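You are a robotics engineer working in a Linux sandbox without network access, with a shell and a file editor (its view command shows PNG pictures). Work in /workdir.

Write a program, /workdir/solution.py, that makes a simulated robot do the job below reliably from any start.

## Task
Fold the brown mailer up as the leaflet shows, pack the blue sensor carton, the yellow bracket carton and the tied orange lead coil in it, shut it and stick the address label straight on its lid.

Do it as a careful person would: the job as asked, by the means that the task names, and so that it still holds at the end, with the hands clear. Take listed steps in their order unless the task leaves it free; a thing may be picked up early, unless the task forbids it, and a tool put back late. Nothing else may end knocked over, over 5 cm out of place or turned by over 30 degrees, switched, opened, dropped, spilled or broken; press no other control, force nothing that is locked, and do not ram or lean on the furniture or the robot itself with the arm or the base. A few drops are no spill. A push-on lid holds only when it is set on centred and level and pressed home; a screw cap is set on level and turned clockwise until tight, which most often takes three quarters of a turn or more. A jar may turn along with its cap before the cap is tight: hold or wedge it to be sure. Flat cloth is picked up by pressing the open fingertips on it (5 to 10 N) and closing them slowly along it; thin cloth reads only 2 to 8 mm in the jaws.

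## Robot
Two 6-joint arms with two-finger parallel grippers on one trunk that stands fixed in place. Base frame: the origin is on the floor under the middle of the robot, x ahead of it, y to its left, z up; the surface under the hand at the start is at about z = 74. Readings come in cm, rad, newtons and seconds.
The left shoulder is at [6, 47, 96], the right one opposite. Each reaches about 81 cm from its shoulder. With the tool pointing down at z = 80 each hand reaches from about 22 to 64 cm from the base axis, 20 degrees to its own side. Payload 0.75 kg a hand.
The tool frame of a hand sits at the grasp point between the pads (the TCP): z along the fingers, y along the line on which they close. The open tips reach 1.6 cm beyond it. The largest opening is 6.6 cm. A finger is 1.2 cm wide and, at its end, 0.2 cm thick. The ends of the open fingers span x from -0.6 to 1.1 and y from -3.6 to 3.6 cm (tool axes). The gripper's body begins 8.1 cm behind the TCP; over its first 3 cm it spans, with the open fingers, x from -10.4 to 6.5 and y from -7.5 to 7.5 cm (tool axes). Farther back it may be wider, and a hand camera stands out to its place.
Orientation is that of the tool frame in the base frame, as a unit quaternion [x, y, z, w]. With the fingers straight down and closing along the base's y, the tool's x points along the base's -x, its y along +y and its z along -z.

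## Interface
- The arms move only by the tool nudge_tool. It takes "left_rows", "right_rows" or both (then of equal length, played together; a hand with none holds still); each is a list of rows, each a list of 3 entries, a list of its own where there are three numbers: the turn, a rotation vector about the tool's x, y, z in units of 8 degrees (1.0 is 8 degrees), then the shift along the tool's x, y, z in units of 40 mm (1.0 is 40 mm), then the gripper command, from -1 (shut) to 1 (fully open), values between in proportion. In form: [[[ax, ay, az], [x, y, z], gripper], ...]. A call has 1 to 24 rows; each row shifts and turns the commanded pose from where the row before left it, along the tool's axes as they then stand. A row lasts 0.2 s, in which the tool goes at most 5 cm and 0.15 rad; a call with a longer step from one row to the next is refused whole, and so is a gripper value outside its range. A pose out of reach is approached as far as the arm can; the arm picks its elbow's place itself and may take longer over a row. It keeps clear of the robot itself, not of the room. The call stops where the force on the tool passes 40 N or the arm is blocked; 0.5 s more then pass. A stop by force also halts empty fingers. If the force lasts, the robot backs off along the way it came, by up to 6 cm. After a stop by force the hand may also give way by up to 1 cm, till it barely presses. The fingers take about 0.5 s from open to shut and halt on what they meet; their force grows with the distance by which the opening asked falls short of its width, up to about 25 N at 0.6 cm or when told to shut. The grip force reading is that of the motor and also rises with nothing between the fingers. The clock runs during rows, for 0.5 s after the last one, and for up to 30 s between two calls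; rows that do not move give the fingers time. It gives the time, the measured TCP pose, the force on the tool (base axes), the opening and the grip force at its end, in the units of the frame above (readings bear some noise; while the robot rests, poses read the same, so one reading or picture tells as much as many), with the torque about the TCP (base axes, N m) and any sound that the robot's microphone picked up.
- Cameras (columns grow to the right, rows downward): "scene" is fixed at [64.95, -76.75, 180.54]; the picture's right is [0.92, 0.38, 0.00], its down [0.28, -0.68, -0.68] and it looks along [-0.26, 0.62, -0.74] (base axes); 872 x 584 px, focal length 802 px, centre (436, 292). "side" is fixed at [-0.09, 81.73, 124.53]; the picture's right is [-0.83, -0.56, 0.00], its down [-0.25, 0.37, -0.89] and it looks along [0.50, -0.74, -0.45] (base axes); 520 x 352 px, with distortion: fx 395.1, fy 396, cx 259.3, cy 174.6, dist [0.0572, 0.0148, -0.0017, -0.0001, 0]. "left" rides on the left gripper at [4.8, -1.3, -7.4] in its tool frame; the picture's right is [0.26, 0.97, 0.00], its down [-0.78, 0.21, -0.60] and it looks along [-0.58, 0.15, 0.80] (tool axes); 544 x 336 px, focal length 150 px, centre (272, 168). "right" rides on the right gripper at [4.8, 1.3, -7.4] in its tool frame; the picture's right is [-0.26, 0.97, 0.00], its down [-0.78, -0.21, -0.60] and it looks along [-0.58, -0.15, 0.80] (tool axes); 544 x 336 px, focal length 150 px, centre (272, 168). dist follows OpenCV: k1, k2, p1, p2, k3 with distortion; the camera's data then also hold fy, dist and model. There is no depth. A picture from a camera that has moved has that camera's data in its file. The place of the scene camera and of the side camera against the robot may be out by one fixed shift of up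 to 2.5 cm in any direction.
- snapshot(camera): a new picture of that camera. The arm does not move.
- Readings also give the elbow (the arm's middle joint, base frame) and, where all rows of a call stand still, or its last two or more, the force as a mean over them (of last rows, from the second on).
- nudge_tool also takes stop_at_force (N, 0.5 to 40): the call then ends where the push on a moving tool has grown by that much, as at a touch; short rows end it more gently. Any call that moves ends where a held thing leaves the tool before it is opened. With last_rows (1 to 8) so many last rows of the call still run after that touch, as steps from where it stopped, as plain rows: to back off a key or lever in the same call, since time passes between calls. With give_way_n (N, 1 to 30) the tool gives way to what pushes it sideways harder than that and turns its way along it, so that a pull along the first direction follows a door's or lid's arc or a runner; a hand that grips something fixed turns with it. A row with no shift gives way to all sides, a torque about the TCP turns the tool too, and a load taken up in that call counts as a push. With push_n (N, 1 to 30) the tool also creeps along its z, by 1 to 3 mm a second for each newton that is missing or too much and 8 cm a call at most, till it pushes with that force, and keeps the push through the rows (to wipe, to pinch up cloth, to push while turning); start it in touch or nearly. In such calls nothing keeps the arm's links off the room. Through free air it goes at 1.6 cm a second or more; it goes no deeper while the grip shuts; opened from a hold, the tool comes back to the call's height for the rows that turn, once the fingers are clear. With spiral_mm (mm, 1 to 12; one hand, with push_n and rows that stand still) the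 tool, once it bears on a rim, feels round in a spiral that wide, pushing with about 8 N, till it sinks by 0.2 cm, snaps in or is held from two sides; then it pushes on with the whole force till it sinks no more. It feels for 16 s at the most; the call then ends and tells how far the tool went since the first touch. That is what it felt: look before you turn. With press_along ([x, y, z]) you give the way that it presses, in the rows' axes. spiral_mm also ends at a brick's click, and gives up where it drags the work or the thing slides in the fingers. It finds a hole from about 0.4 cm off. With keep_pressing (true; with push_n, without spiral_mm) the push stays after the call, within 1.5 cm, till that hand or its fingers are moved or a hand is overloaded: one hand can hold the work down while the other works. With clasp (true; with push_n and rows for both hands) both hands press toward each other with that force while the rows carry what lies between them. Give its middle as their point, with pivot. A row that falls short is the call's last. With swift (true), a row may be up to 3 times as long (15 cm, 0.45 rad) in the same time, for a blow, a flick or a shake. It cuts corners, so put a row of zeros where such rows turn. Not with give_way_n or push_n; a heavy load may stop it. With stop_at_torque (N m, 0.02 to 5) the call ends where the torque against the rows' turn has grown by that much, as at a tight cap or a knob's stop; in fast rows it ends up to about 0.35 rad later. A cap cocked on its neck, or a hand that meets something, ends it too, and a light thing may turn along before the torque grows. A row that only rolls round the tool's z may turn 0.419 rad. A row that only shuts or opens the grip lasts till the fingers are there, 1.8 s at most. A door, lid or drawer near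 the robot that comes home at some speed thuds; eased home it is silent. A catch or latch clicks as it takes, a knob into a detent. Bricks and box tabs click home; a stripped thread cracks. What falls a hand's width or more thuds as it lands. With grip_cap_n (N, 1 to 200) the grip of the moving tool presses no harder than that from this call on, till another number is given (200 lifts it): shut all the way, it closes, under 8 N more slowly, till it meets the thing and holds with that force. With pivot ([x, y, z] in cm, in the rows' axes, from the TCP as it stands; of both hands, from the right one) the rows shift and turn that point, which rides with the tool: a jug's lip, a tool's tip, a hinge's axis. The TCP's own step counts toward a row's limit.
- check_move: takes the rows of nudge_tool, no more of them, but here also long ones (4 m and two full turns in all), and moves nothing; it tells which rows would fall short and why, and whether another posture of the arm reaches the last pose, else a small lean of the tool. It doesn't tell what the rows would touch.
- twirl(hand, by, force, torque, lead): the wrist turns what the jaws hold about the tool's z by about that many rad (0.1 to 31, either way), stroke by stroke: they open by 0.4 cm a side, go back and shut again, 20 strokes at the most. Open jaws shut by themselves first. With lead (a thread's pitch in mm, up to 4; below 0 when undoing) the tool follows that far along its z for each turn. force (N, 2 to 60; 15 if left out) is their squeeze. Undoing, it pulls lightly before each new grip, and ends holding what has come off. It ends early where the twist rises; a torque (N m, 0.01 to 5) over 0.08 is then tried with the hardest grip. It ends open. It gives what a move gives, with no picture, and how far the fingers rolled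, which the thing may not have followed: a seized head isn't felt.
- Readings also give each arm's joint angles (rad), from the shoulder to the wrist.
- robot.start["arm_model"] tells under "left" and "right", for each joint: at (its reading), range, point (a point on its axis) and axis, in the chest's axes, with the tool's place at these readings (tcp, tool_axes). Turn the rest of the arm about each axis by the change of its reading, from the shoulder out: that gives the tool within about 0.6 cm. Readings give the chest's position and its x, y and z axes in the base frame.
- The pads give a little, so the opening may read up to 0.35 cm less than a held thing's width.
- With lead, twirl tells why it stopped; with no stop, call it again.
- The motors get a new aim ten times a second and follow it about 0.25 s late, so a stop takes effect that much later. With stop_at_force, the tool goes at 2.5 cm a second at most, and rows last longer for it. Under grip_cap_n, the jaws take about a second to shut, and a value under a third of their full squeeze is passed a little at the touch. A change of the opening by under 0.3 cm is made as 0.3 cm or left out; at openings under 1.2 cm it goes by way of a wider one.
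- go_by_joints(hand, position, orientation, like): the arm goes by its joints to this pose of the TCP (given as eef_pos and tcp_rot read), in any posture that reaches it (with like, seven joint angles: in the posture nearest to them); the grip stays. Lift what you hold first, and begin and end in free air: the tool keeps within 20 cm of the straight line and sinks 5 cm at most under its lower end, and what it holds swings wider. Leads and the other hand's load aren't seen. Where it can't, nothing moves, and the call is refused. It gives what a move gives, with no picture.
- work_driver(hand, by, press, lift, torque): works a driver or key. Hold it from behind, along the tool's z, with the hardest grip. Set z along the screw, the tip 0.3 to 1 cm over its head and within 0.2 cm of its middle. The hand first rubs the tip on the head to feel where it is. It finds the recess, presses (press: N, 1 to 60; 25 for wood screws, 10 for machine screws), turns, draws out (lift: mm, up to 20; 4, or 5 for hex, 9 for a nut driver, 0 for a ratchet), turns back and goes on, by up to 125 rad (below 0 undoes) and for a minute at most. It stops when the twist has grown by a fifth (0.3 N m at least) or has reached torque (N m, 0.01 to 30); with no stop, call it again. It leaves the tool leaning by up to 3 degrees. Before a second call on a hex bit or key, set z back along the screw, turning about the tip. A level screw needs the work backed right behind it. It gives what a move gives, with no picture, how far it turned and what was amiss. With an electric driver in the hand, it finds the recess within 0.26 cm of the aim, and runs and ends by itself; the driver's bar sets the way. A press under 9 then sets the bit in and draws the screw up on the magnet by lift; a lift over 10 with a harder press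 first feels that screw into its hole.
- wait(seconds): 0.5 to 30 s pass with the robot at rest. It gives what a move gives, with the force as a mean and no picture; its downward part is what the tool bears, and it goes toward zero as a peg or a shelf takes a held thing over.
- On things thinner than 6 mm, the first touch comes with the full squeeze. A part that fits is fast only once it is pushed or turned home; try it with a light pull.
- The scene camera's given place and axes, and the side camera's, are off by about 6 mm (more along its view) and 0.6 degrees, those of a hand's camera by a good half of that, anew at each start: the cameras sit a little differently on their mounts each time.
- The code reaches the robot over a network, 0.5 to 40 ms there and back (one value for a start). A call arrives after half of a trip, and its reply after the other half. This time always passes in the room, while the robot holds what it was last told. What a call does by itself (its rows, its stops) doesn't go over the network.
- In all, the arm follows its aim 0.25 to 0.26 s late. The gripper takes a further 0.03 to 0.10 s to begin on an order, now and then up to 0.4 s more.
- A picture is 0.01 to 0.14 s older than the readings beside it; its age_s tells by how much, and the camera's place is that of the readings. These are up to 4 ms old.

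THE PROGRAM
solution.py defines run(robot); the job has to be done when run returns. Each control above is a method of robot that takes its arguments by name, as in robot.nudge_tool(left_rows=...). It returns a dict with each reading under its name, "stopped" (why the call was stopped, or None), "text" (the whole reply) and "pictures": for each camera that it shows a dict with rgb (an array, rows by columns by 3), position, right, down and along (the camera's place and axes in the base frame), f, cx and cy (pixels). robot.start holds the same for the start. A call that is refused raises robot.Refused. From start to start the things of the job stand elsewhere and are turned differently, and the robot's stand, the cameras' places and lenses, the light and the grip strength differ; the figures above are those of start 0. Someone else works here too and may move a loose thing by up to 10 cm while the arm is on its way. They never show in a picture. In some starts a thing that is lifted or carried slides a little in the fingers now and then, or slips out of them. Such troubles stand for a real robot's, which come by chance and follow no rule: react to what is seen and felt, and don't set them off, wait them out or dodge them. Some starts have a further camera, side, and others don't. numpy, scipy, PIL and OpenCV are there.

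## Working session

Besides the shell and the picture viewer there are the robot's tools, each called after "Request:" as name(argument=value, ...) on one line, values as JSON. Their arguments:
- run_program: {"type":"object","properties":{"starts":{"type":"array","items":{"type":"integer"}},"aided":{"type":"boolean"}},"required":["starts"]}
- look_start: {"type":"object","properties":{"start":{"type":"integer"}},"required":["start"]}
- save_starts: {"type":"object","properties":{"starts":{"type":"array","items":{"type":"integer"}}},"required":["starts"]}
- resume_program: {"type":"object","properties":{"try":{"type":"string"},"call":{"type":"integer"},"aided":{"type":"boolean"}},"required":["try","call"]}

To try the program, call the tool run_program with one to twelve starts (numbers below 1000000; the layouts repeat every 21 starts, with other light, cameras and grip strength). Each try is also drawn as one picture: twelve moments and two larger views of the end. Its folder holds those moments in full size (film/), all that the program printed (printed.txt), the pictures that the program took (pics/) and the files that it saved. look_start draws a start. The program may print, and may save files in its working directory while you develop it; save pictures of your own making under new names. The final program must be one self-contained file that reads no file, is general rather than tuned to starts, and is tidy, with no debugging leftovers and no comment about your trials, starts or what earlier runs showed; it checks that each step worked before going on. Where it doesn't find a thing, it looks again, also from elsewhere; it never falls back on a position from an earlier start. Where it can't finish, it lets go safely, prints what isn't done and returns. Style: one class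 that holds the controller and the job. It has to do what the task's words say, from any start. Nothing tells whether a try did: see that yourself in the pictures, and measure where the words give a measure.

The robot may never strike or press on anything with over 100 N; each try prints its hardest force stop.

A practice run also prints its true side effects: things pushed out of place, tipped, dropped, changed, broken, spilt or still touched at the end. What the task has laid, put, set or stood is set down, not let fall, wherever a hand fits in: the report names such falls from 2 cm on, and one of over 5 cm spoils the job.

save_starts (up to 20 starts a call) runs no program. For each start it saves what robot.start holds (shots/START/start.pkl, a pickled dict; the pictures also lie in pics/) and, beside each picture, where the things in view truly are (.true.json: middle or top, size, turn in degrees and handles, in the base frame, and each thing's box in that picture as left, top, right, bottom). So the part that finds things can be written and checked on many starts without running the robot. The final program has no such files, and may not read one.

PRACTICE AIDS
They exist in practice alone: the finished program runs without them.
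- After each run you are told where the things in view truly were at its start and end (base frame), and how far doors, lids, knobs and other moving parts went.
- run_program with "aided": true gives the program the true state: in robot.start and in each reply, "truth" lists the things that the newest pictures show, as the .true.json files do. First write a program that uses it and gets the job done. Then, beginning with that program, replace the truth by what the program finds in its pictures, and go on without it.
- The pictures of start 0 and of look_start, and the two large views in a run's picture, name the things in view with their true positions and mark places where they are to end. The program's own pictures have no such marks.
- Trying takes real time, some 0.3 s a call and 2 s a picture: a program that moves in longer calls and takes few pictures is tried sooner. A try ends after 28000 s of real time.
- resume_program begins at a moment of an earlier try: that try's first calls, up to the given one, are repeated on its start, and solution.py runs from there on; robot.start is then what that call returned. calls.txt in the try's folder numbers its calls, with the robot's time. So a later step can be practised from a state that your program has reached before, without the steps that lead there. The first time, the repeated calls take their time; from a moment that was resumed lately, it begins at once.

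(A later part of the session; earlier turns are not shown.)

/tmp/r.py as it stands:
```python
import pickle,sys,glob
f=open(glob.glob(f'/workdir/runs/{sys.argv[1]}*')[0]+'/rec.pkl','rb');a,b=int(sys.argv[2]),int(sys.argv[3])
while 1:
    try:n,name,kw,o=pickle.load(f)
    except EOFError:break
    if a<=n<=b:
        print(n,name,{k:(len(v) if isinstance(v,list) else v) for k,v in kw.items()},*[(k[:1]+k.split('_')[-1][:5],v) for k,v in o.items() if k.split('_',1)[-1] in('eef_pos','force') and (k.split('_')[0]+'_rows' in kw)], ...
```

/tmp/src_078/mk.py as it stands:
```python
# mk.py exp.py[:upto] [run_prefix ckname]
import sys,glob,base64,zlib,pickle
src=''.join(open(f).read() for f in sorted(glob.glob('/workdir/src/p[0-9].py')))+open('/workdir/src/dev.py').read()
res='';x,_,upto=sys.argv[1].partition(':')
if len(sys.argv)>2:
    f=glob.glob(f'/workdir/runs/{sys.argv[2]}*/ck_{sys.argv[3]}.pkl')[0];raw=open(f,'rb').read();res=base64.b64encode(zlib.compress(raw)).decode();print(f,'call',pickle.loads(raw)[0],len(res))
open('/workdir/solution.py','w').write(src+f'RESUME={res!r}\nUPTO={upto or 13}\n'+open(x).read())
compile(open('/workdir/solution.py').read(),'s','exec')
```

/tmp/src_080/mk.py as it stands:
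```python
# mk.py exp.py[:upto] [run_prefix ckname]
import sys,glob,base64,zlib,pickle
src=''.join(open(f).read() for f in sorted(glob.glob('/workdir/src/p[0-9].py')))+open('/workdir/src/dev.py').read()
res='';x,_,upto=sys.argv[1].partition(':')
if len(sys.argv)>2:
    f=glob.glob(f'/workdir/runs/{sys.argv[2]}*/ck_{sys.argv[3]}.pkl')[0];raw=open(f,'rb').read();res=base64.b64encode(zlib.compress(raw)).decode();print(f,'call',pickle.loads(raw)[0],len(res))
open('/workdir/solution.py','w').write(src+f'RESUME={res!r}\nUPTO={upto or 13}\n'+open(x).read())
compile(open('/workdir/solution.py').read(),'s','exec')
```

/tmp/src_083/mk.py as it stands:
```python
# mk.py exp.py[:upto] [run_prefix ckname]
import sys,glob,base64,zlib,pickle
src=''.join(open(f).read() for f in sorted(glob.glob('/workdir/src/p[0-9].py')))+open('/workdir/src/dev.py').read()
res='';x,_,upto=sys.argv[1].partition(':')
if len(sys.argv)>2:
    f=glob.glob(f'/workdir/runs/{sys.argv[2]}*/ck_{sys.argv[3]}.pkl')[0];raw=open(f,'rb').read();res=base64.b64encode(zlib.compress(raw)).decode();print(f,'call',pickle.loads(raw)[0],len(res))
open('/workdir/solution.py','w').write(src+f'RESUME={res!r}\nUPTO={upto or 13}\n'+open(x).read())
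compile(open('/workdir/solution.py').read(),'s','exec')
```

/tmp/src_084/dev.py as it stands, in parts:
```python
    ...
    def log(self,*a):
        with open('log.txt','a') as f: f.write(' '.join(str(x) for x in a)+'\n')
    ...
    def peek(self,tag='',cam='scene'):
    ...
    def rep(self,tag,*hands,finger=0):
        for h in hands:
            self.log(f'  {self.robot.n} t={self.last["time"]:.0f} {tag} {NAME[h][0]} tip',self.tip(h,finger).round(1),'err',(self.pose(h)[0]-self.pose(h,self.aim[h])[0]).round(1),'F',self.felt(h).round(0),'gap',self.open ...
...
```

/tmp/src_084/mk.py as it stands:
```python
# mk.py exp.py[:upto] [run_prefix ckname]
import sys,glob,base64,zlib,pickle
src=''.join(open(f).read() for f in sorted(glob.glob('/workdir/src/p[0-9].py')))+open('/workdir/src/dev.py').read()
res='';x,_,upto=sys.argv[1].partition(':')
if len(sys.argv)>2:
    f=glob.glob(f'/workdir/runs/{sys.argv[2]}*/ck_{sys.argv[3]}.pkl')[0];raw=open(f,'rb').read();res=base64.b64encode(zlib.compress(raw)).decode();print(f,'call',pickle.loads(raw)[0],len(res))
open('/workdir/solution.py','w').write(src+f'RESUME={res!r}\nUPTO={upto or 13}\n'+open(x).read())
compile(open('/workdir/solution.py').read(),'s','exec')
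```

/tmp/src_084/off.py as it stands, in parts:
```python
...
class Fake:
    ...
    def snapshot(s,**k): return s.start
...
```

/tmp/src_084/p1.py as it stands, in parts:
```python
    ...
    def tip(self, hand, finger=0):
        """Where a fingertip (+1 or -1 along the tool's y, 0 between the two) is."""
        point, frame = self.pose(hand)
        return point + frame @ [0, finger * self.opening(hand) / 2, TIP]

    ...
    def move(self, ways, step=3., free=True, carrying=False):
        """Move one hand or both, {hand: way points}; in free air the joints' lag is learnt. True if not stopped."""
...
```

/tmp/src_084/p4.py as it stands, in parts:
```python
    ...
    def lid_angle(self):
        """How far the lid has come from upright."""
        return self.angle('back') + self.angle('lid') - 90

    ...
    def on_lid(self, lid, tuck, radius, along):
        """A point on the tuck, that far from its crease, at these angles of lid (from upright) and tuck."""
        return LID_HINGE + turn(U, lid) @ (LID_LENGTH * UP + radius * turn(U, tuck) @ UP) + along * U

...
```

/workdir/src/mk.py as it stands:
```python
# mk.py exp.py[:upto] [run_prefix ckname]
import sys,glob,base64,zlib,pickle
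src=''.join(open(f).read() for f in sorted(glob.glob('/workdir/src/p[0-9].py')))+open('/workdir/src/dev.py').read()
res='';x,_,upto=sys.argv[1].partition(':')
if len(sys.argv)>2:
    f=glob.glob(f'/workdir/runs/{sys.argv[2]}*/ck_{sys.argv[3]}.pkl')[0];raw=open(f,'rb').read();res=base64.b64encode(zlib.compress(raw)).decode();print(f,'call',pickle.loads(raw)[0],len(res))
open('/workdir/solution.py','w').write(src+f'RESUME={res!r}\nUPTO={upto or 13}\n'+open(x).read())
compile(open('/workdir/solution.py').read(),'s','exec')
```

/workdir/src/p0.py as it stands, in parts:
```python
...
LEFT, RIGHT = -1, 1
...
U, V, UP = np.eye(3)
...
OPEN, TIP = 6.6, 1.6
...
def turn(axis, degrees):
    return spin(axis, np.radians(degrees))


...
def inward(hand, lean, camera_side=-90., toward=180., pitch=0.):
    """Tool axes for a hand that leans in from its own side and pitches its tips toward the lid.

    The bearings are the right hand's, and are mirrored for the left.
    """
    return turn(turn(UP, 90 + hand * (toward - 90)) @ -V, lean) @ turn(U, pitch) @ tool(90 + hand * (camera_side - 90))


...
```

View /workdir/v/s.png

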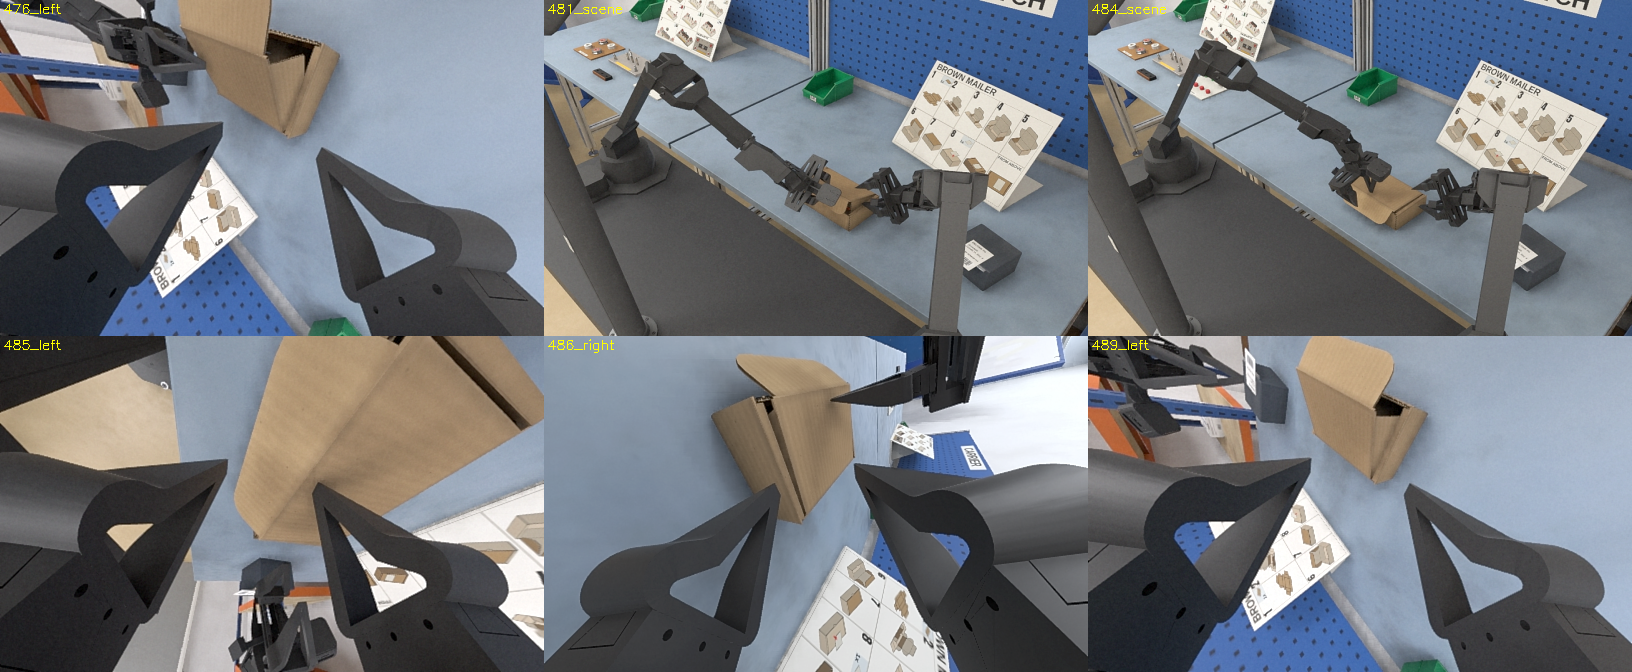

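```bash
cd /workdir/src; python3 /tmp/r.py 086_start82 431 440 | cut -c1-250; cat > xw.py <<'E'
def experiment(b):
    b.quiet=1;hand=LEFT;start=b.lid_angle()
    def wedge(lid, tuck, gap, radius=3.6, **way):
        frame = turn(U, lid - np.interp(tuck, (30, 120), (45, 29))) @ inward(hand, 0, 0)
        return dict(way, p=b.on_lid(lid, tuck, radius, hand), finger=hand, gap=gap, R=frame)
    def r(t):
        b.rep(t,hand,finger=hand);b.log('      inner',b.tip(hand,-hand).round(1));b.robot.snapshot(camera='left');b.peek()
    b.move({hand: [dict(wedge(start, 30, OPEN), p=b.on_lid(start, 0, 5, hand) + 4 * UP), wedge(start, 15, OPEN)]}, step=2);r('in')
    for tuck, gap in zip(range(30, 121, 15), (OPEN, OPEN, OPEN, 6.3, 5.6, 4.8, 3.9)):
        b.move({hand: [wedge(start, tuck, gap)]},step=.5, free=False);r('w%d'%tuck)
    for lid in np.linspace(start, 72, 5)[1:]:
        b.move({hand: [wedge(lid, 120, 3.9, rows=3)]}, free=False);r('l%d'%lid)
E
python3 mk.py xw.py 086_start82 wings
```

```text
431 nudge_tool {'left_rows': 7} ('lpos', [40.44, 19.95, 92.48]) ('lforce', [-2.8, 0.5, 0.5]) None []
432 snapshot {'camera': 'left'} None []
433 nudge_tool {'left_rows': 17} ('lpos', [36.2, 5.6, 89.4]) ('lforce', [0.1, -0.7, 0.8]) None []
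434 nudge_tool {'left_rows': 14} ('lpos', [35.94, 5.26, 84.57]) ('lforce', [-1.6, 0.0, 1.1]) stopped in row 14 (left hand): the held thing left the tool; the commanded pose is now the []
435 nudge_tool {'left_rows': 1, 'right_rows': 1} ('lpos', [36.13, 4.85, 85.1]) ('lforce', [-4.9, 4.4, 1.1]) ('rpos', [40.85, -3.71, 82.83]) ('rforce', [2.2, 4.1, 13.3]) None []
436 nudge_tool {'left_rows': 12} ('lpos', [35.43, 4.34, 83.37]) ('lforce', [-4.1, -0.1, 6.0]) None []
437 snapshot {'camera': 'scene'} None []
438 nudge_tool {'right_rows': 4} ('rpos', [41.01, -7.82, 84.72]) ('rforce', [2.6, 2.4, -2.8]) None []
439 nudge_tool {'left_rows': 16} ('lpos', [34.2, 4.54, 81.96]) ('lforce', [1.4, -0.8, 2.9]) None []
440 snapshot {'camera': 'scene'} None []
/workdir/runs/086_start82/ck_wings.pkl call 487 28992
```

Request:
resume_program(try="086_start82", call=432, aided=true)

```text
start 82: the program ran to its end; ended at 754 s after 37 calls; force stops 0; side effects: pk box lid is still touched; pk box right dust is still touched; pk box flap is still touched; pk box right roll is still touched; picture: runs/087_start82/film.png
truly, at the start (base frame, cm): brown mailer middle [42.2, -5.2, 74.1], turned 49.0 degrees; blue sensor carton middle [68.8, 41.1, 74.9], turned 21.0 degrees; brown mailer inside top [41.9, -4.9, 74.3], turned 49.0 degrees; yellow bracket carton middle [67.5, 26.2, 74.9], turned -79.0 degrees; tied orange lead coil middle [46.2, 22.8, 74.8], turned -129.0 degrees; address label middle [42.8, -34.0, 81.5], turned -102.0 degrees; brown mailer left outer wall middle [34.2, -14.4, 74.1], turned to -0.0 degrees (shut 90.0, open 0.0); brown mailer left back ear middle [28.3, -8.3, 74.1], turned to 0.0 degrees (shut 90.0, open 0.0); brown mailer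 left wall top middle [32.1, -16.9, 74.1], turned to 0.0 degrees (shut 90.0, open 0.0); brown mailer back wall middle [35.8, 0.4, 74.1], turned to -0.0 degrees (shut 90.0, open 0.0); brown mailer left inner wall middle [30.0, -19.3, 74.1], turned to 0.0 degrees (shut 90.0, open 0.0); brown mailer left front ear middle [41.1, -19.4, 74.1], turned to -0.0 degrees (shut 90.0, open 0.0); brown mailer left lid wing middle [22.6, -1.8, 74.1], turned to 0.0 degrees (shut 90.0, open 0.0); brown mailer front wall middle [48.7, -10.8, 74.1], turned to 0.0 degrees (shut 90.0, open 0.0); brown mailer lid middle [29.4, 5.9, 74.1], turned to -0.0 degrees (shut 90.0, open 0.0); brown mailer right back ear middle [43.4, 9.0, 74.1], turned to 0.0 degrees (shut 90.0, open 0.0)
truly, at the end (base frame, cm): brown mailer middle [43.1, 3.9, 74.1], turned -96.0 degrees; blue sensor carton middle [44.9, 9.0, 75.2], turned -9.0 degrees; brown mailer inside top [43.5, 3.9, 74.3], turned -96.0 degrees; yellow bracket carton middle [44.9, 4.5, 75.2], turned -10.0 degrees; tied orange lead coil middle [41.1, -0.5, 75.1], turned -70.0 degrees; address label middle [42.8, -34.0, 81.5], turned -102.0 degrees; brown mailer right lid wing middle [41.9, -4.1, 80.4], turned to 93.2 degrees (shut 90.0, open 0.0); brown mailer right wall top middle [42.3, -5.1, 79.9], turned to 94.8 degrees (shut 90.0, open 0.0); brown mailer tuck flap middle [36.3, 4.6, 85.1], turned to 13.6 degrees (shut 90.0, open 0.0); brown mailer lid middle [43.7, 3.9, 82.3], turned to 63.7 degrees (shut 90.0, open 0.0); brown mailer right inner wall middle [42.3, -4.7, 77.0], turned to 85.6 degrees (shut 90.0, open 0.0); brown mailer right outer wall middle [42.2, -5.4, 77.1], turned to 89.6 degrees (shut 90.0, open 0.0); brown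 mailer right back ear middle [45.4, -5.4, 76.9], turned to 89.5 degrees (shut 90.0, open 0.0); brown mailer front wall middle [37.5, 4.5, 77.0], turned to 89.5 degrees (shut 90.0, open 0.0); brown mailer right front ear middle [39.1, -4.7, 76.9], turned to 89.5 degrees (shut 90.0, open 0.0); brown mailer left lid wing middle [43.5, 12.2, 80.4], turned to 88.2 degrees (shut 90.0, open 0.0)
truly, parts that move: brown mailer left outer wall turns from 90 (shut) to 0 (open) degrees: -0 at the start, -0.1 to 90.4 on the way, 89.6 at the end; brown mailer left back ear turns from 90 (shut) to 0 (open) degrees: 0 at the start, -72.8 to 145.3 on the way, 89.5 at the end; brown mailer left wall top turns from 90 (shut) to 0 (open) degrees: 0 at the start, -0.4 to 98.8 on the way, 82.5 at the end; brown mailer back wall turns from 90 (shut) to 0 (open) degrees: -0 at the start, -0.1 to 160.9 on the way, 91.3 at the end; brown mailer left inner wall turns from 90 (shut) to 0 (open) degrees: 0 at the start, 0 to 110.8 on the way, 96.7 at the end; brown mailer left front ear turns from 90 (shut) to 0 (open) degrees: -0 at the start, -38.7 to 146.8 on the way, 89.5 at the end; brown mailer left lid wing turns from 90 (shut) to 0 (open) degrees: 0 at the start, -0.1 to 92.1 on the way, 88.2 at the end; brown mailer front wall turns from 90 (shut) to 0 (open) degrees: 0 at the start, 0 to 148.3 on the way, 89.5 at the end
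```

```bash
cd /workdir/src; ls -la; wc -l p*.py; cat p4.py
```

```text
total 320
drwxr-xr-x 2 agent agent  4096 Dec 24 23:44 .
drwxr-xr-x 9 agent agent  4096 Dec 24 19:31 ..
-rw-r--r-- 1 agent agent  5269 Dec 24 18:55 dev.py
-rw-r--r-- 1 agent agent  3665 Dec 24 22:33 dry.py
-rw-r--r-- 1 agent agent   414 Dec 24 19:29 ed.py
-rw-r--r-- 1 agent agent   443 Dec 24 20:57 fin.py
-rw-r--r-- 1 agent agent   603 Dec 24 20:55 mk.py
-rw-r--r-- 1 agent agent   693 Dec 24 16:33 off.py
-rw-r--r-- 1 agent agent  9798 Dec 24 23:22 p0.py
-rw-r--r-- 1 agent agent 10522 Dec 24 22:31 p1.py
-rw-r--r-- 1 agent agent 14270 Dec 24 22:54 p2.py
-rw-r--r-- 1 agent agent 16573 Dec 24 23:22 p3.py
-rw-r--r-- 1 agent agent  6302 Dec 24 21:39 p4.py
-rw-r--r-- 1 agent agent  5458 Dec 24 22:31 p5.py
-rw-r--r-- 1 agent agent  7987 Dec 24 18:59 p6.py
-rw-r--r-- 1 agent agent 12799 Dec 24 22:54 p7.py
-rw-r--r-- 1 agent agent 13161 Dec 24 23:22 p8.py
-rw-r--r-- 1 agent agent   343 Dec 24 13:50 reach.py
-rw-r--r-- 1 agent agent   629 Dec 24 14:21 rec.py
-rw-r--r-- 1 agent agent  1434 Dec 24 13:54 t1.py
-rw-r--r-- 1 agent agent  1261 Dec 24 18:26 t10.py
-rw-r--r-- 1 agent agent   734 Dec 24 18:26 t11.py
-rw-r--r-- 1 agent agent   488 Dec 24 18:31 t12.py
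-rw-r--r-- 1 agent agent  2686 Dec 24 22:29 t13.py
-rw-r--r-- 1 agent agent  1400 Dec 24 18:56 t14.py
-rw-r--r-- 1 agent agent   279 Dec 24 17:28 t2.py
-rw-r--r-- 1 agent agent   984 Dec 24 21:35 t20.py
-rw-r--r-- 1 agent agent  1293 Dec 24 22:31 t21.py
-rw-r--r-- 1 agent agent   466 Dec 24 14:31 t3.py
-rw-r--r-- 1 agent agent   802 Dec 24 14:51 t4.py
-rw-r--r-- 1 agent agent  1189 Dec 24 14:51 t5.py
-rw-r--r-- 1 agent agent  1099 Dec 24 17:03 t6.py
-rw-r--r-- 1 agent agent   492 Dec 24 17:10 t7.py
-rw-r--r-- 1 agent agent  1321 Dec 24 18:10 t8.py
-rw-r--r-- 1 agent agent  1199 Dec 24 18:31 t9.py
-rw-r--r-- 1 agent agent  1240 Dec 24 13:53 tips.py
-rw-r--r-- 1 agent agent   758 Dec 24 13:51 x1.py
-rw-r--r-- 1 agent agent  1387 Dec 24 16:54 x10.py
-rw-r--r-- 1 agent agent   621 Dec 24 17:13 x11.py
-rw-r--r-- 1 agent agent  1621 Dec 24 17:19 x12.py
-rw-r--r-- 1 agent agent   538 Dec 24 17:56 x13.py
-rw-r--r-- 1 agent agent   639 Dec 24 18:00 x14.py
-rw-r--r-- 1 agent agent   769 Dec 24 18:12 x15.py
-rw-r--r-- 1 agent agent   805 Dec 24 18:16 x16.py
-rw-r--r-- 1 agent agent   160 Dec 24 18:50 x17.py
-rw-r--r-- 1 agent agent  1588 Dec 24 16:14 x2.py
-rw-r--r-- 1 agent agent   419 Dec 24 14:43 x3.py
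-rw-r--r-- 1 agent agent  2133 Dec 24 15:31 x4.py
-rw-r--r-- 1 agent agent   982 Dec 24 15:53 x5.py
-rw-r--r-- 1 agent agent  1242 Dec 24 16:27 x6.py
-rw-r--r-- 1 agent agent  1899 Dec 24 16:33 x7.py
-rw-r--r-- 1 agent agent  1842 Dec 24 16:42 x8.py
-rw-r--r-- 1 agent agent  1075 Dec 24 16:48 x9.py
-rw-r--r-- 1 agent agent   547 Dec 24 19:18 xa.py
-rw-r--r-- 1 agent agent   354 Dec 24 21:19 xb.py
-rw-r--r-- 1 agent agent   731 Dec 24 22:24 xc.py
-rw-r--r-- 1 agent agent   715 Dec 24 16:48 xh.py
-rw-r--r-- 1 agent agent   260 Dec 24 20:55 xj.py
-rw-r--r-- 1 agent agent   859 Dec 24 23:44 xw.py
  182 p0.py
  181 p1.py
  241 p2.py
  280 p3.py
  110 p4.py
   79 p5.py
  122 p6.py
  219 p7.py
  271 p8.py
 1685 total

    # ------------------------------------------------------------------ lid

    def lid_angle(self):
        """How far the lid has come from upright."""
        return self.angle('back') + self.angle('lid') - 90

    def enter_wings(self):
        """Pinch both wings, crank them square, and lower the lid by them until they are inside the side walls."""
        start, spread = self.lid_angle(), {hand: self.angle(('wing', hand)) for hand in NAME}

        def bent(hand, wing, lid=start, radius=3., up=0., **way):
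            frame, tilt, swing = inward(hand, 20, 0), turn(U, lid), turn(UP, -hand * wing)
            grip = [hand * 8.2, 0, 6.8 - 1.1 * hand] + swing @ (radius * hand * U - up * frame[:, 2])
            return dict(way, p=LID_HINGE + tilt @ grip, R=tilt @ swing @ frame)

        self.move({hand: [bent(hand, wing, radius=7, up=8, gap=4.5), bent(hand, wing, up=5), bent(hand, wing, step=1)]
                   for hand, wing in spread.items()})
        self.move({hand: [dict(gap=0, rows=3), dict(rows=2)] for hand in NAME}, free=False)
        self.rep('wings', *NAME)  #D
        held = min(map(self.opening, NAME)) > .08
        if held:
            self.move({hand: [bent(hand, angle) for angle in np.linspace(wing, 93, 16)[1:]] for hand, wing in spread.items()}, free=False)
            self.peek('square')  #D
            self.move({hand: [bent(hand, 93, lid, F=turn(U, lid) @ (-3 * UP), rows=2) for lid in np.linspace(start, 52, 10)]
                       for hand in NAME}, free=False)
            self.rep('lowered', *NAME)  #D
        for hand in (RIGHT, LEFT):
            clear = bent(hand, *((93, 52) if held else (spread[hand], start)), 3, 3.2 + hand)
            self.move({hand: [dict(F=[0, 0, 0]), dict(gap=2, rows=3), clear, dict(p=clear['p'] + 6 * hand * U + UP),
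                              dict(p=[hand * 18, -3, 13], R=inward(hand, 0, pitch=10))]}, step=2, free=False)
            if hand == RIGHT and held:
                self.expect({('wing', side): 90 for side in NAME}, 1, shift=.7, yaw=2)
                self.expect({'lid': 50, 'tuck': 36}, 4)
                self.pin_lid(hand)
        return held

    def pin_lid(self, hand):
        """Hold the mailer with one fingertip on its side wall, against the wing, and the half-shut lid with the other."""
        self.inspect(hand, [hand * 6, -1, 7], 55, 11)
        self.ck('lowered')  #D
        way = dict(finger=-hand, R=inward(hand, 62), gap=OPEN)
        self.move({hand: [dict(way, p=[hand * 12, 1, 8]), dict(way, p=[hand * 7.5, 1, 7.6], step=.8), dict(rows=2)]}, free=False)
        self.land(hand, [hand * 7.5, 1, 6.3], -hand)
        if self.tip(hand, -hand)[2] > 5.4:
            self.move({hand: [dict(F=-16 * UP, rows=3), dict(gap=5.2, finger=-hand, rows=3)]}, free=False)
        self.rep('pinned', hand, finger=-hand)  #D
        self.peek()  #D

    def on_lid(self, lid, tuck, radius, along):
        """A point on the tuck, that far from its crease, at these angles of lid (from upright) and tuck."""
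        return LID_HINGE + turn(U, lid) @ (LID_LENGTH * UP + radius * turn(U, tuck) @ UP) + along * U

    def crease_tuck(self, hand):
        """Pinch the tuck from above and crank it over, bearing down through the lid so that the mailer stays put."""
        lid = self.lid_angle()

        def bent(angle, radius=3., **way):
            return dict(way, p=self.on_lid(lid, angle, radius, hand), R=turn(U, lid + angle) @ inward(hand, 20, 0))

        self.move({hand: [bent(0, 9, gap=4.5), bent(0, 6), bent(0, step=1)]})
        self.move({hand: [dict(gap=0, rows=3), dict(rows=2)]}, free=False)
        held = self.opening(hand) > .08
        self.rep('tuck', hand)  #D
        if held:
            self.move({hand: [bent(0, F=-6 * UP, rows=2)] + [bent(a) for a in range(6, 85, 6)]}, free=False)
            self.last = self.robot.wait(seconds=4)
            self.rep('cranked', hand)  #D
            self.peek()  #D
            self.move({hand: [bent(a) for a in range(78, 45, -6)] + [dict(F=[0, 0, 0])]}, free=False)
        self.move({hand: [dict(gap=3, rows=3), bent(48 * held, 8.5)]}, free=False)
        return held

    def close_lid(self, hand):
        """Squeeze lid and tuck into a wedge between the fingers, and swing it into the mailer."""
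        start = self.lid_angle()

        def wedge(lid, tuck, gap, radius=3.6, **way):
            frame = turn(U, lid - np.interp(tuck, (30, 120), (45, 29))) @ inward(hand, 0, 0)
            return dict(way, p=self.on_lid(lid, tuck, radius, hand), finger=hand, gap=gap, R=frame)

        self.move({hand: [dict(wedge(start, 30, OPEN), p=self.on_lid(start, 0, 5, hand) + 4 * UP), wedge(start, 15, OPEN)]}, step=2)
        self.move({hand: [wedge(start, tuck, gap) for tuck, gap in zip(range(30, 121, 15), (OPEN, OPEN, OPEN, 6.3, 5.6, 4.8, 3.9))]},
                  step=.5, free=False)
        self.move({hand: [wedge(lid, 120, 3.9, rows=3) for lid in np.linspace(start, 72, 5)[1:]]}, free=False)
        self.rep('wedge', hand, finger=hand)  #D
        self.peek()  #D
        self.ck('entered')  #D
        self.rise(-hand, height=10)
        self.hand_over_tuck(hand)

    def hand_over_tuck(self, hand):
        """Let the tuck spring against the front wall, while the finger on the lid stays there and pushes it down."""
        self.settle(hand)
        arm = self.tip(hand, -hand) - LID_HINGE
        ways = [dict(p=LID_HINGE + turn(U, more) @ arm, finger=-hand, gap=gap, R=inward(hand, lean, 0, pitch=pitch), F=-2 * UP, rows=3)
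                for more, pitch, gap, lean in ((2, 30, 3.9, 0), (4, 14, 4.2, 6), (8, 8, 5.7, 12), (19, 8, 6, 12))]
        self.move({hand: ways + [dict(F=-6 * UP, rows=2), dict(rows=2)]}, free=False)
        self.rep('down', hand, finger=-hand)  #D
        self.peek('down')  #D
        self.rise(hand, height=13)

    def press_lid(self, hand):
        """Press the front of the lid down with closed fingertips. True if it went home."""
        self.move({hand: [dict(p=[0, -2.8, 13], R=inward(hand, 30, 0), gap=0), dict(p=[0, -2.9, 10])]})
        self.move({hand: [dict(p=[0, -3.4, 6.2], step=.5), dict(F=-9 * UP, rows=3), dict(rows=3)]}, free=False)
        self.rep('pressed', hand)  #D
        home = self.tip(hand)[2] < 6.8
        self.rise(hand, height=11)
        return home
```

```bash
cd /workdir/src; cat p8.py
```

```text
    # ------------------------------------------------------------------ the job

    def gaze_at(self, middle, u, v, distance, side, lean, hands=(LEFT, RIGHT)):
        """Bring each hand's camera to bear on a spot on its own side of a place (base frame). Their views."""
        self.move({hand: self.from_base(self.gaze(middle + SQUARE @ [hand * u, v, 0], distance, SQUARE @ inward(hand, lean, side)))
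                   for hand in hands})
        return [self.snap(hand) for hand in hands]

    def rest(self, hand):
        """Take a hand up and out to its own side."""
        self.move({hand: [dict(p=self.tip(hand) * [1, 1, 0] + max(self.tip(hand)[2], 16) * UP, F=[0, 0, 0]),
                          self.from_base(dict(p=[34, 3 - hand * 24, BENCH_Z + 20], R=SQUARE @ inward(hand, 20), gap=OPEN))]})

    def locate_blank(self, views):
        """Find the flat blank anywhere on the bench: in these views or, failing that, in new ones."""
        for y in (0, 8, -8, None):
            found = self.find_blank(views)
            if found:
                self.state[PLACE] = found
                self.expect(shift=2.5, yaw=4)
                return
            if y is not None:
                views = self.gaze_at(np.array([36, y, BENCH_Z]), 15, 0, 26, -90, 5)
        raise RuntimeError('the blank is nowhere to be seen')

    def survey(self):
        """Find the blank, learn from it where the hands truly are, and find the goods."""
        self.views = [self.prepare(hand, dict(self.last['pictures'][NAME[hand]])) for hand in NAME]
        self.measure_bench(self.views)
        self.locate_blank(self.views)
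        for posture in ((15, 0, 24, -90, 5), (15, 3, 20, 0, 10), (13, 0, 20, 90, 5), (15, -3, 22, 0, 15), (6, 3, 16, -90, 25), (2, -5, 20, -90, 45)):
            views = self.gaze_at(np.clip(self.world(5 * V), [36, -5, 0], [max(self.leaflet - 24, 37), 8, 99]), *posture)
            for view in views:
                self.sight_fingertips(view)
                if not self.absorb(view):
                    self.locate_blank(views)
                    self.absorb(view)
            self.views += views
        self.measure_bench(self.views[2:])
        self.log('bench', self.bench_edge, self.leaflet)  #D
        self.rest(RIGHT)
        self.find_goods(*GOODS)

    def overview(self, hands=(LEFT, RIGHT), flat=False):
        """Look at the mailer with these hands; where it is not as expected, search more widely. The views."""
        for attempt in range(4):
            views = self.gaze_at(self.world(4 * V * flat + 2 * UP), 9, -4 - 2 * flat, 15 + 5 * min(attempt, 2), -90, 40, hands)
            if sum([self.absorb(view) for view in views]) >= (1 if attempt else len(hands)):
                return views
            if flat:
                self.locate_blank(views)
            else:
                self.expect(shift=1 + 2.5 * attempt, yaw=3 + 5 * attempt)
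        raise RuntimeError('the mailer is not where it should be')

    def starting_x(self):
        return np.clip(min(self.leaflet - 28.5, max(self.bench_edge + 9, 32)), 30, 36.3)

    def working_x(self):
        return np.clip(self.bench_edge + 10, 41, 43.5)

    def clear_bench(self):
        """Move the goods out of the way of the folding, and to where they can be taken for packing."""
        pivots = np.array([self.world(4 * V)[:2], [self.working_x() + 4, 6], [self.starting_x() + 4, 9]])
        for name in sorted(GOODS, key=lambda name: -self.goods[name][0][1]) * 3:
            place = self.goods[name][0][:2]
            in_the_way = np.linalg.norm(pivots - place, axis=1).min() < 29.5 or abs(place[0] - self.working_x()) < 10 and place[1] < 46
            if in_the_way or not self.choose_grip(name, False):
                self.park(name)

    def place_blank(self):
        """Drag the blank square to the robot, its lid just short of the leaflet."""
        goal = np.array([self.starting_x(), 9, -np.pi / 2])
        for _ in range(10):
            self.overview(flat=True)
            miss = goal - self.state[PLACE]
            if np.abs(miss[:2]).max() < 1.2 and abs(wrap(miss[2])) < .07:
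                self.state[PLACE[2]] = goal[2] - wrap(miss[2])
                return
            self.drag(*goal[:2])
        raise RuntimeError('the blank would not slide to its place')

    def raise_wall(self, end):
        """Stand the back (+1) or the front (-1) wall up."""
        wall, ear = WALL[end], WALL[end] + ' ear'
        for _ in range(4):
            frame = inward(RIGHT, 0, 90, pitch=10 * (self.state[PLACE[0]] > 37))
            self.go(RIGHT, [9, -2, 12], frame, gap=OPEN)
            self.hold(RIGHT, 5.6, -1.5, frame, OPEN)
            self.expect(shift=.2, yaw=1)
            self.inspect(LEFT, [-10, 5 * end, 0])
            angle = self.pinch_ear(end)
            if angle:
                self.crank_wall(end, angle, self.working_x(), 6)
                self.expect({wall: 90, (ear, LEFT): -12 - 8 * end, (ear, RIGHT): -30 - 12 * end}, 8, shift=.7, yaw=3)
                self.expect({'lid': 0}, 3)
            else:
                self.let_go(LEFT)
                self.expect({(ear, LEFT): 15}, 15, shift=.5, yaw=2)
            self.rise(RIGHT, height=13)
            self.overview()
            self.peek()  #D
            if self.angle(wall) > 70:
                return
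            if self.angle(wall) > 15:
                break
        raise RuntimeError(f'the {wall} wall does not stand')

    def fold_ears(self, hand):
        """Fold both ears of a side in, while the other hand holds the other side's flap down."""
        frame, ends = inward(-hand, 12, 180), list(WALL)
        for _ in range(3):
            self.go(-hand, [-hand * 19, -2, 12], frame, gap=OPEN)
            self.hold(-hand, -hand * 18.5, 0, frame, OPEN)
            for end in ends:
                self.fold_ear(hand, end)
                self.expect({(WALL[end] + ' ear', hand): 86}, 5, shift=.3, yaw=1)
            self.expect({name: self.angle(name) - 3 for name in WALL.values()}, 5)
            self.rise(-hand)
            views = self.overview()
            ends = [end for end in WALL if self.sticks_out((WALL[end] + ' ear', hand), views)]
            self.log('ears out', ends)  #D
            if not ends:
                return
        raise RuntimeError(f'a {NAME[hand]} ear does not stay in')

    def take_front(self, hand):
        for _ in range(3):
            if self.pinch_front(hand):
                return
            self.let_go(hand)
            self.expect({'front': self.angle('front')}, 6, shift=1, yaw=3)
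            self.overview()
        raise RuntimeError('the front wall could not be gripped')

    def lock_side(self, hand):
        """Roll a side wall over its ears and lock it, while the other hand holds the mailer by its front wall."""
        flap, raised, self.clicks = [(part, hand) for part in ('outer', 'ridge', 'inner')], False, 0
        for _ in range(4):
            self.take_front(-hand)
            self.slide(-hand, *((39.5, 11.3) if hand == RIGHT else (44, 4)))
            self.expect({'front': 89}, 2, shift=.5, yaw=2)
            self.inspect(hand, [hand * 11, -3, 2])
            if not raised:
                self.get_under(hand, 21.3 if hand == LEFT else 9.5)
            raised |= self.roll_wall(hand, ROLL_AGAIN if raised else ROLL_OVER) > .6
            if self.clicks:
                break
            self.let_go(-hand)
            self.expect(zip(flap, np.multiply(raised, (60, 45, 75))), 5 + 15 * raised, shift=1, yaw=3)
            self.expect({wall: self.angle(wall) - 2 for wall in WALL.values()}, 5)
            self.overview()
        else:
            raise RuntimeError(f'the {NAME[hand]} wall did not lock')
        self.expect({**dict(zip(flap, (90, 80, 99))), ('front ear', hand): 90, ('back ear', hand): 90}, .5)
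        if hand == RIGHT:
            self.rest(hand)
            self.slide(-hand, *HANDY)
        self.let_go(-hand)
        self.expect({'back': 88}, 3, shift=.5, yaw=1.5)
        self.overview()

    def pack_goods(self):
        self.packing = True
        self.rest(RIGHT)
        for name in GOODS:
            self.pack(name)
        self.ferry(FREE, SQUARE @ inward(LEFT, 10, 180), 14)

    def view_lid(self, angles, spread, hands=(LEFT,)):
        """Look at the lid, expecting its creases to stand near these angles."""
        self.expect(angles, spread, shift=.8, yaw=3)
        self.move({hand: self.gaze([hand * 5, -2, 7], 14, inward(hand, 42)) for hand in hands})
        if not self.look(*hands):
            self.overview(hands)

    def fold_tuck(self):
        """Crease the tuck; a mailer that has strayed is first slid back."""
        for _ in range(4):
            self.view_lid({'lid': 0}, 2, NAME)
            if (np.abs(self.state[PLACE] - [*HANDY, -np.pi / 2]) > (2.5, 3, .12)).any():
                hand = LEFT if self.state[PLACE[1]] > -2 else RIGHT
                self.rest(-hand)
                self.take_front(hand)
                self.slide(hand, *HANDY)
                self.let_go(hand)
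            elif self.crease_tuck(LEFT):
                self.expect({'tuck': 46}, 6, shift=.5, yaw=1)
                self.go(LEFT, [-16, 0, 24], inward(LEFT, 25, 0))
                return
        raise RuntimeError('the tuck could not be gripped')

    def shut(self):
        """Put the wings in, and shut the lid with the tuck inside the front wall."""
        for _ in range(5):
            if self.lid_angle() < 74:
                if self.lid_angle() > 40:
                    self.pin_lid(RIGHT)
                elif not self.enter_wings():
                    self.view_lid({name: self.angle(name) for name in ('lid', ('wing', LEFT), ('wing', RIGHT))}, 6, NAME)
                    continue
                self.view_lid({name: self.angle(name) for name in ('lid', 'tuck')}, 5)
                self.ck('wings')  #D
                self.close_lid(LEFT)
                self.view_lid({'lid': 70, 'tuck': 85}, 15, NAME)
                self.peek()  #D
            if self.lid_angle() > 66:
                home = self.press_lid(LEFT)
                self.expect({'tuck': 89}, 1)
                self.view_lid({'lid': 91 if home else self.lid_angle()}, 3)
                if home and self.lid_angle() > 79:
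                    return
            if self.lid_angle() < 40:
                self.view_lid({('wing', hand): 55 for hand in NAME}, 10, NAME)
        raise RuntimeError('the lid is not shut')

    def stick_label(self):
        """Take the label off its feeder, stick it on the lid, and check that it sits straight."""
        for _ in range(3):
            seen = self.find_label()
            if not seen:
                raise RuntimeError('the label is not on its feeder')
            self.lab('found')  #D
            swing = self.take_label(*seen)
            self.view_lid({}, 0)
            self.ck('label')  #D
            if self.lay_label(swing):
                break
        else:
            raise RuntimeError('the label could not be peeled off')
        self.rub_label()
        self.move({LEFT: self.gaze(LABEL_PLACE, 12, inward(LEFT, 25))})
        view, axes = self.snap(LEFT), self.mailer_frame()[1] @ turn(UP, 90)
        self.absorb(view)
        seen = self.see_label(view, self.world(LABEL_PLACE), axes, 3)
        self.lab('end')  #D
        if not seen or abs(seen[1][:, 0] @ axes[:, 1]) > .1:
            raise RuntimeError('the label is not seen straight on the lid')

    def steps(self):
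        return (('find the blank and the goods', self.survey), ('move the goods aside', self.clear_bench),
                ('lay the blank square', self.place_blank),
                ('raise the back wall', lambda: self.raise_wall(1)), ('raise the front wall', lambda: self.raise_wall(-1)),
                ('fold the left ears in', lambda: self.fold_ears(LEFT)), ('fold the right ears in', lambda: self.fold_ears(RIGHT)),
                ('lock the left wall', lambda: self.lock_side(LEFT)), ('lock the right wall', lambda: self.lock_side(RIGHT)),
                ('pack the goods', self.pack_goods), ('crease the tuck', self.fold_tuck), ('shut the lid', self.shut),
                ('stick the label on', self.stick_label))

    def withdraw(self, hand):
        """Set down what a hand still carries, let go, and take the hand clear."""
        self.settle(hand)
        if hand == LEFT and not self.gap[hand] and self.opening(hand) > 1:
            self.set_down(self.tip(hand) * [1, 1, 0] + .5 * UP)
        self.let_go(hand, min(self.opening(hand) + 2, OPEN))
        self.rest(hand)

    def run(self):
        left = list(self.steps())
        try:
            while left:
                left[0][1]()
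                del left[0]
            print('The mailer is folded, packed, shut and labelled.')
        except (RuntimeError, self.robot.Refused) as trouble:
            print(f'Stopped: {trouble}. Not done:', ', '.join(what for what, _ in left))
        for hand in NAME:
            try:
                self.withdraw(hand)
            except (RuntimeError, self.robot.Refused) as trouble:
                print(f'The {NAME[hand]} hand stays where it is: {trouble}.')
```

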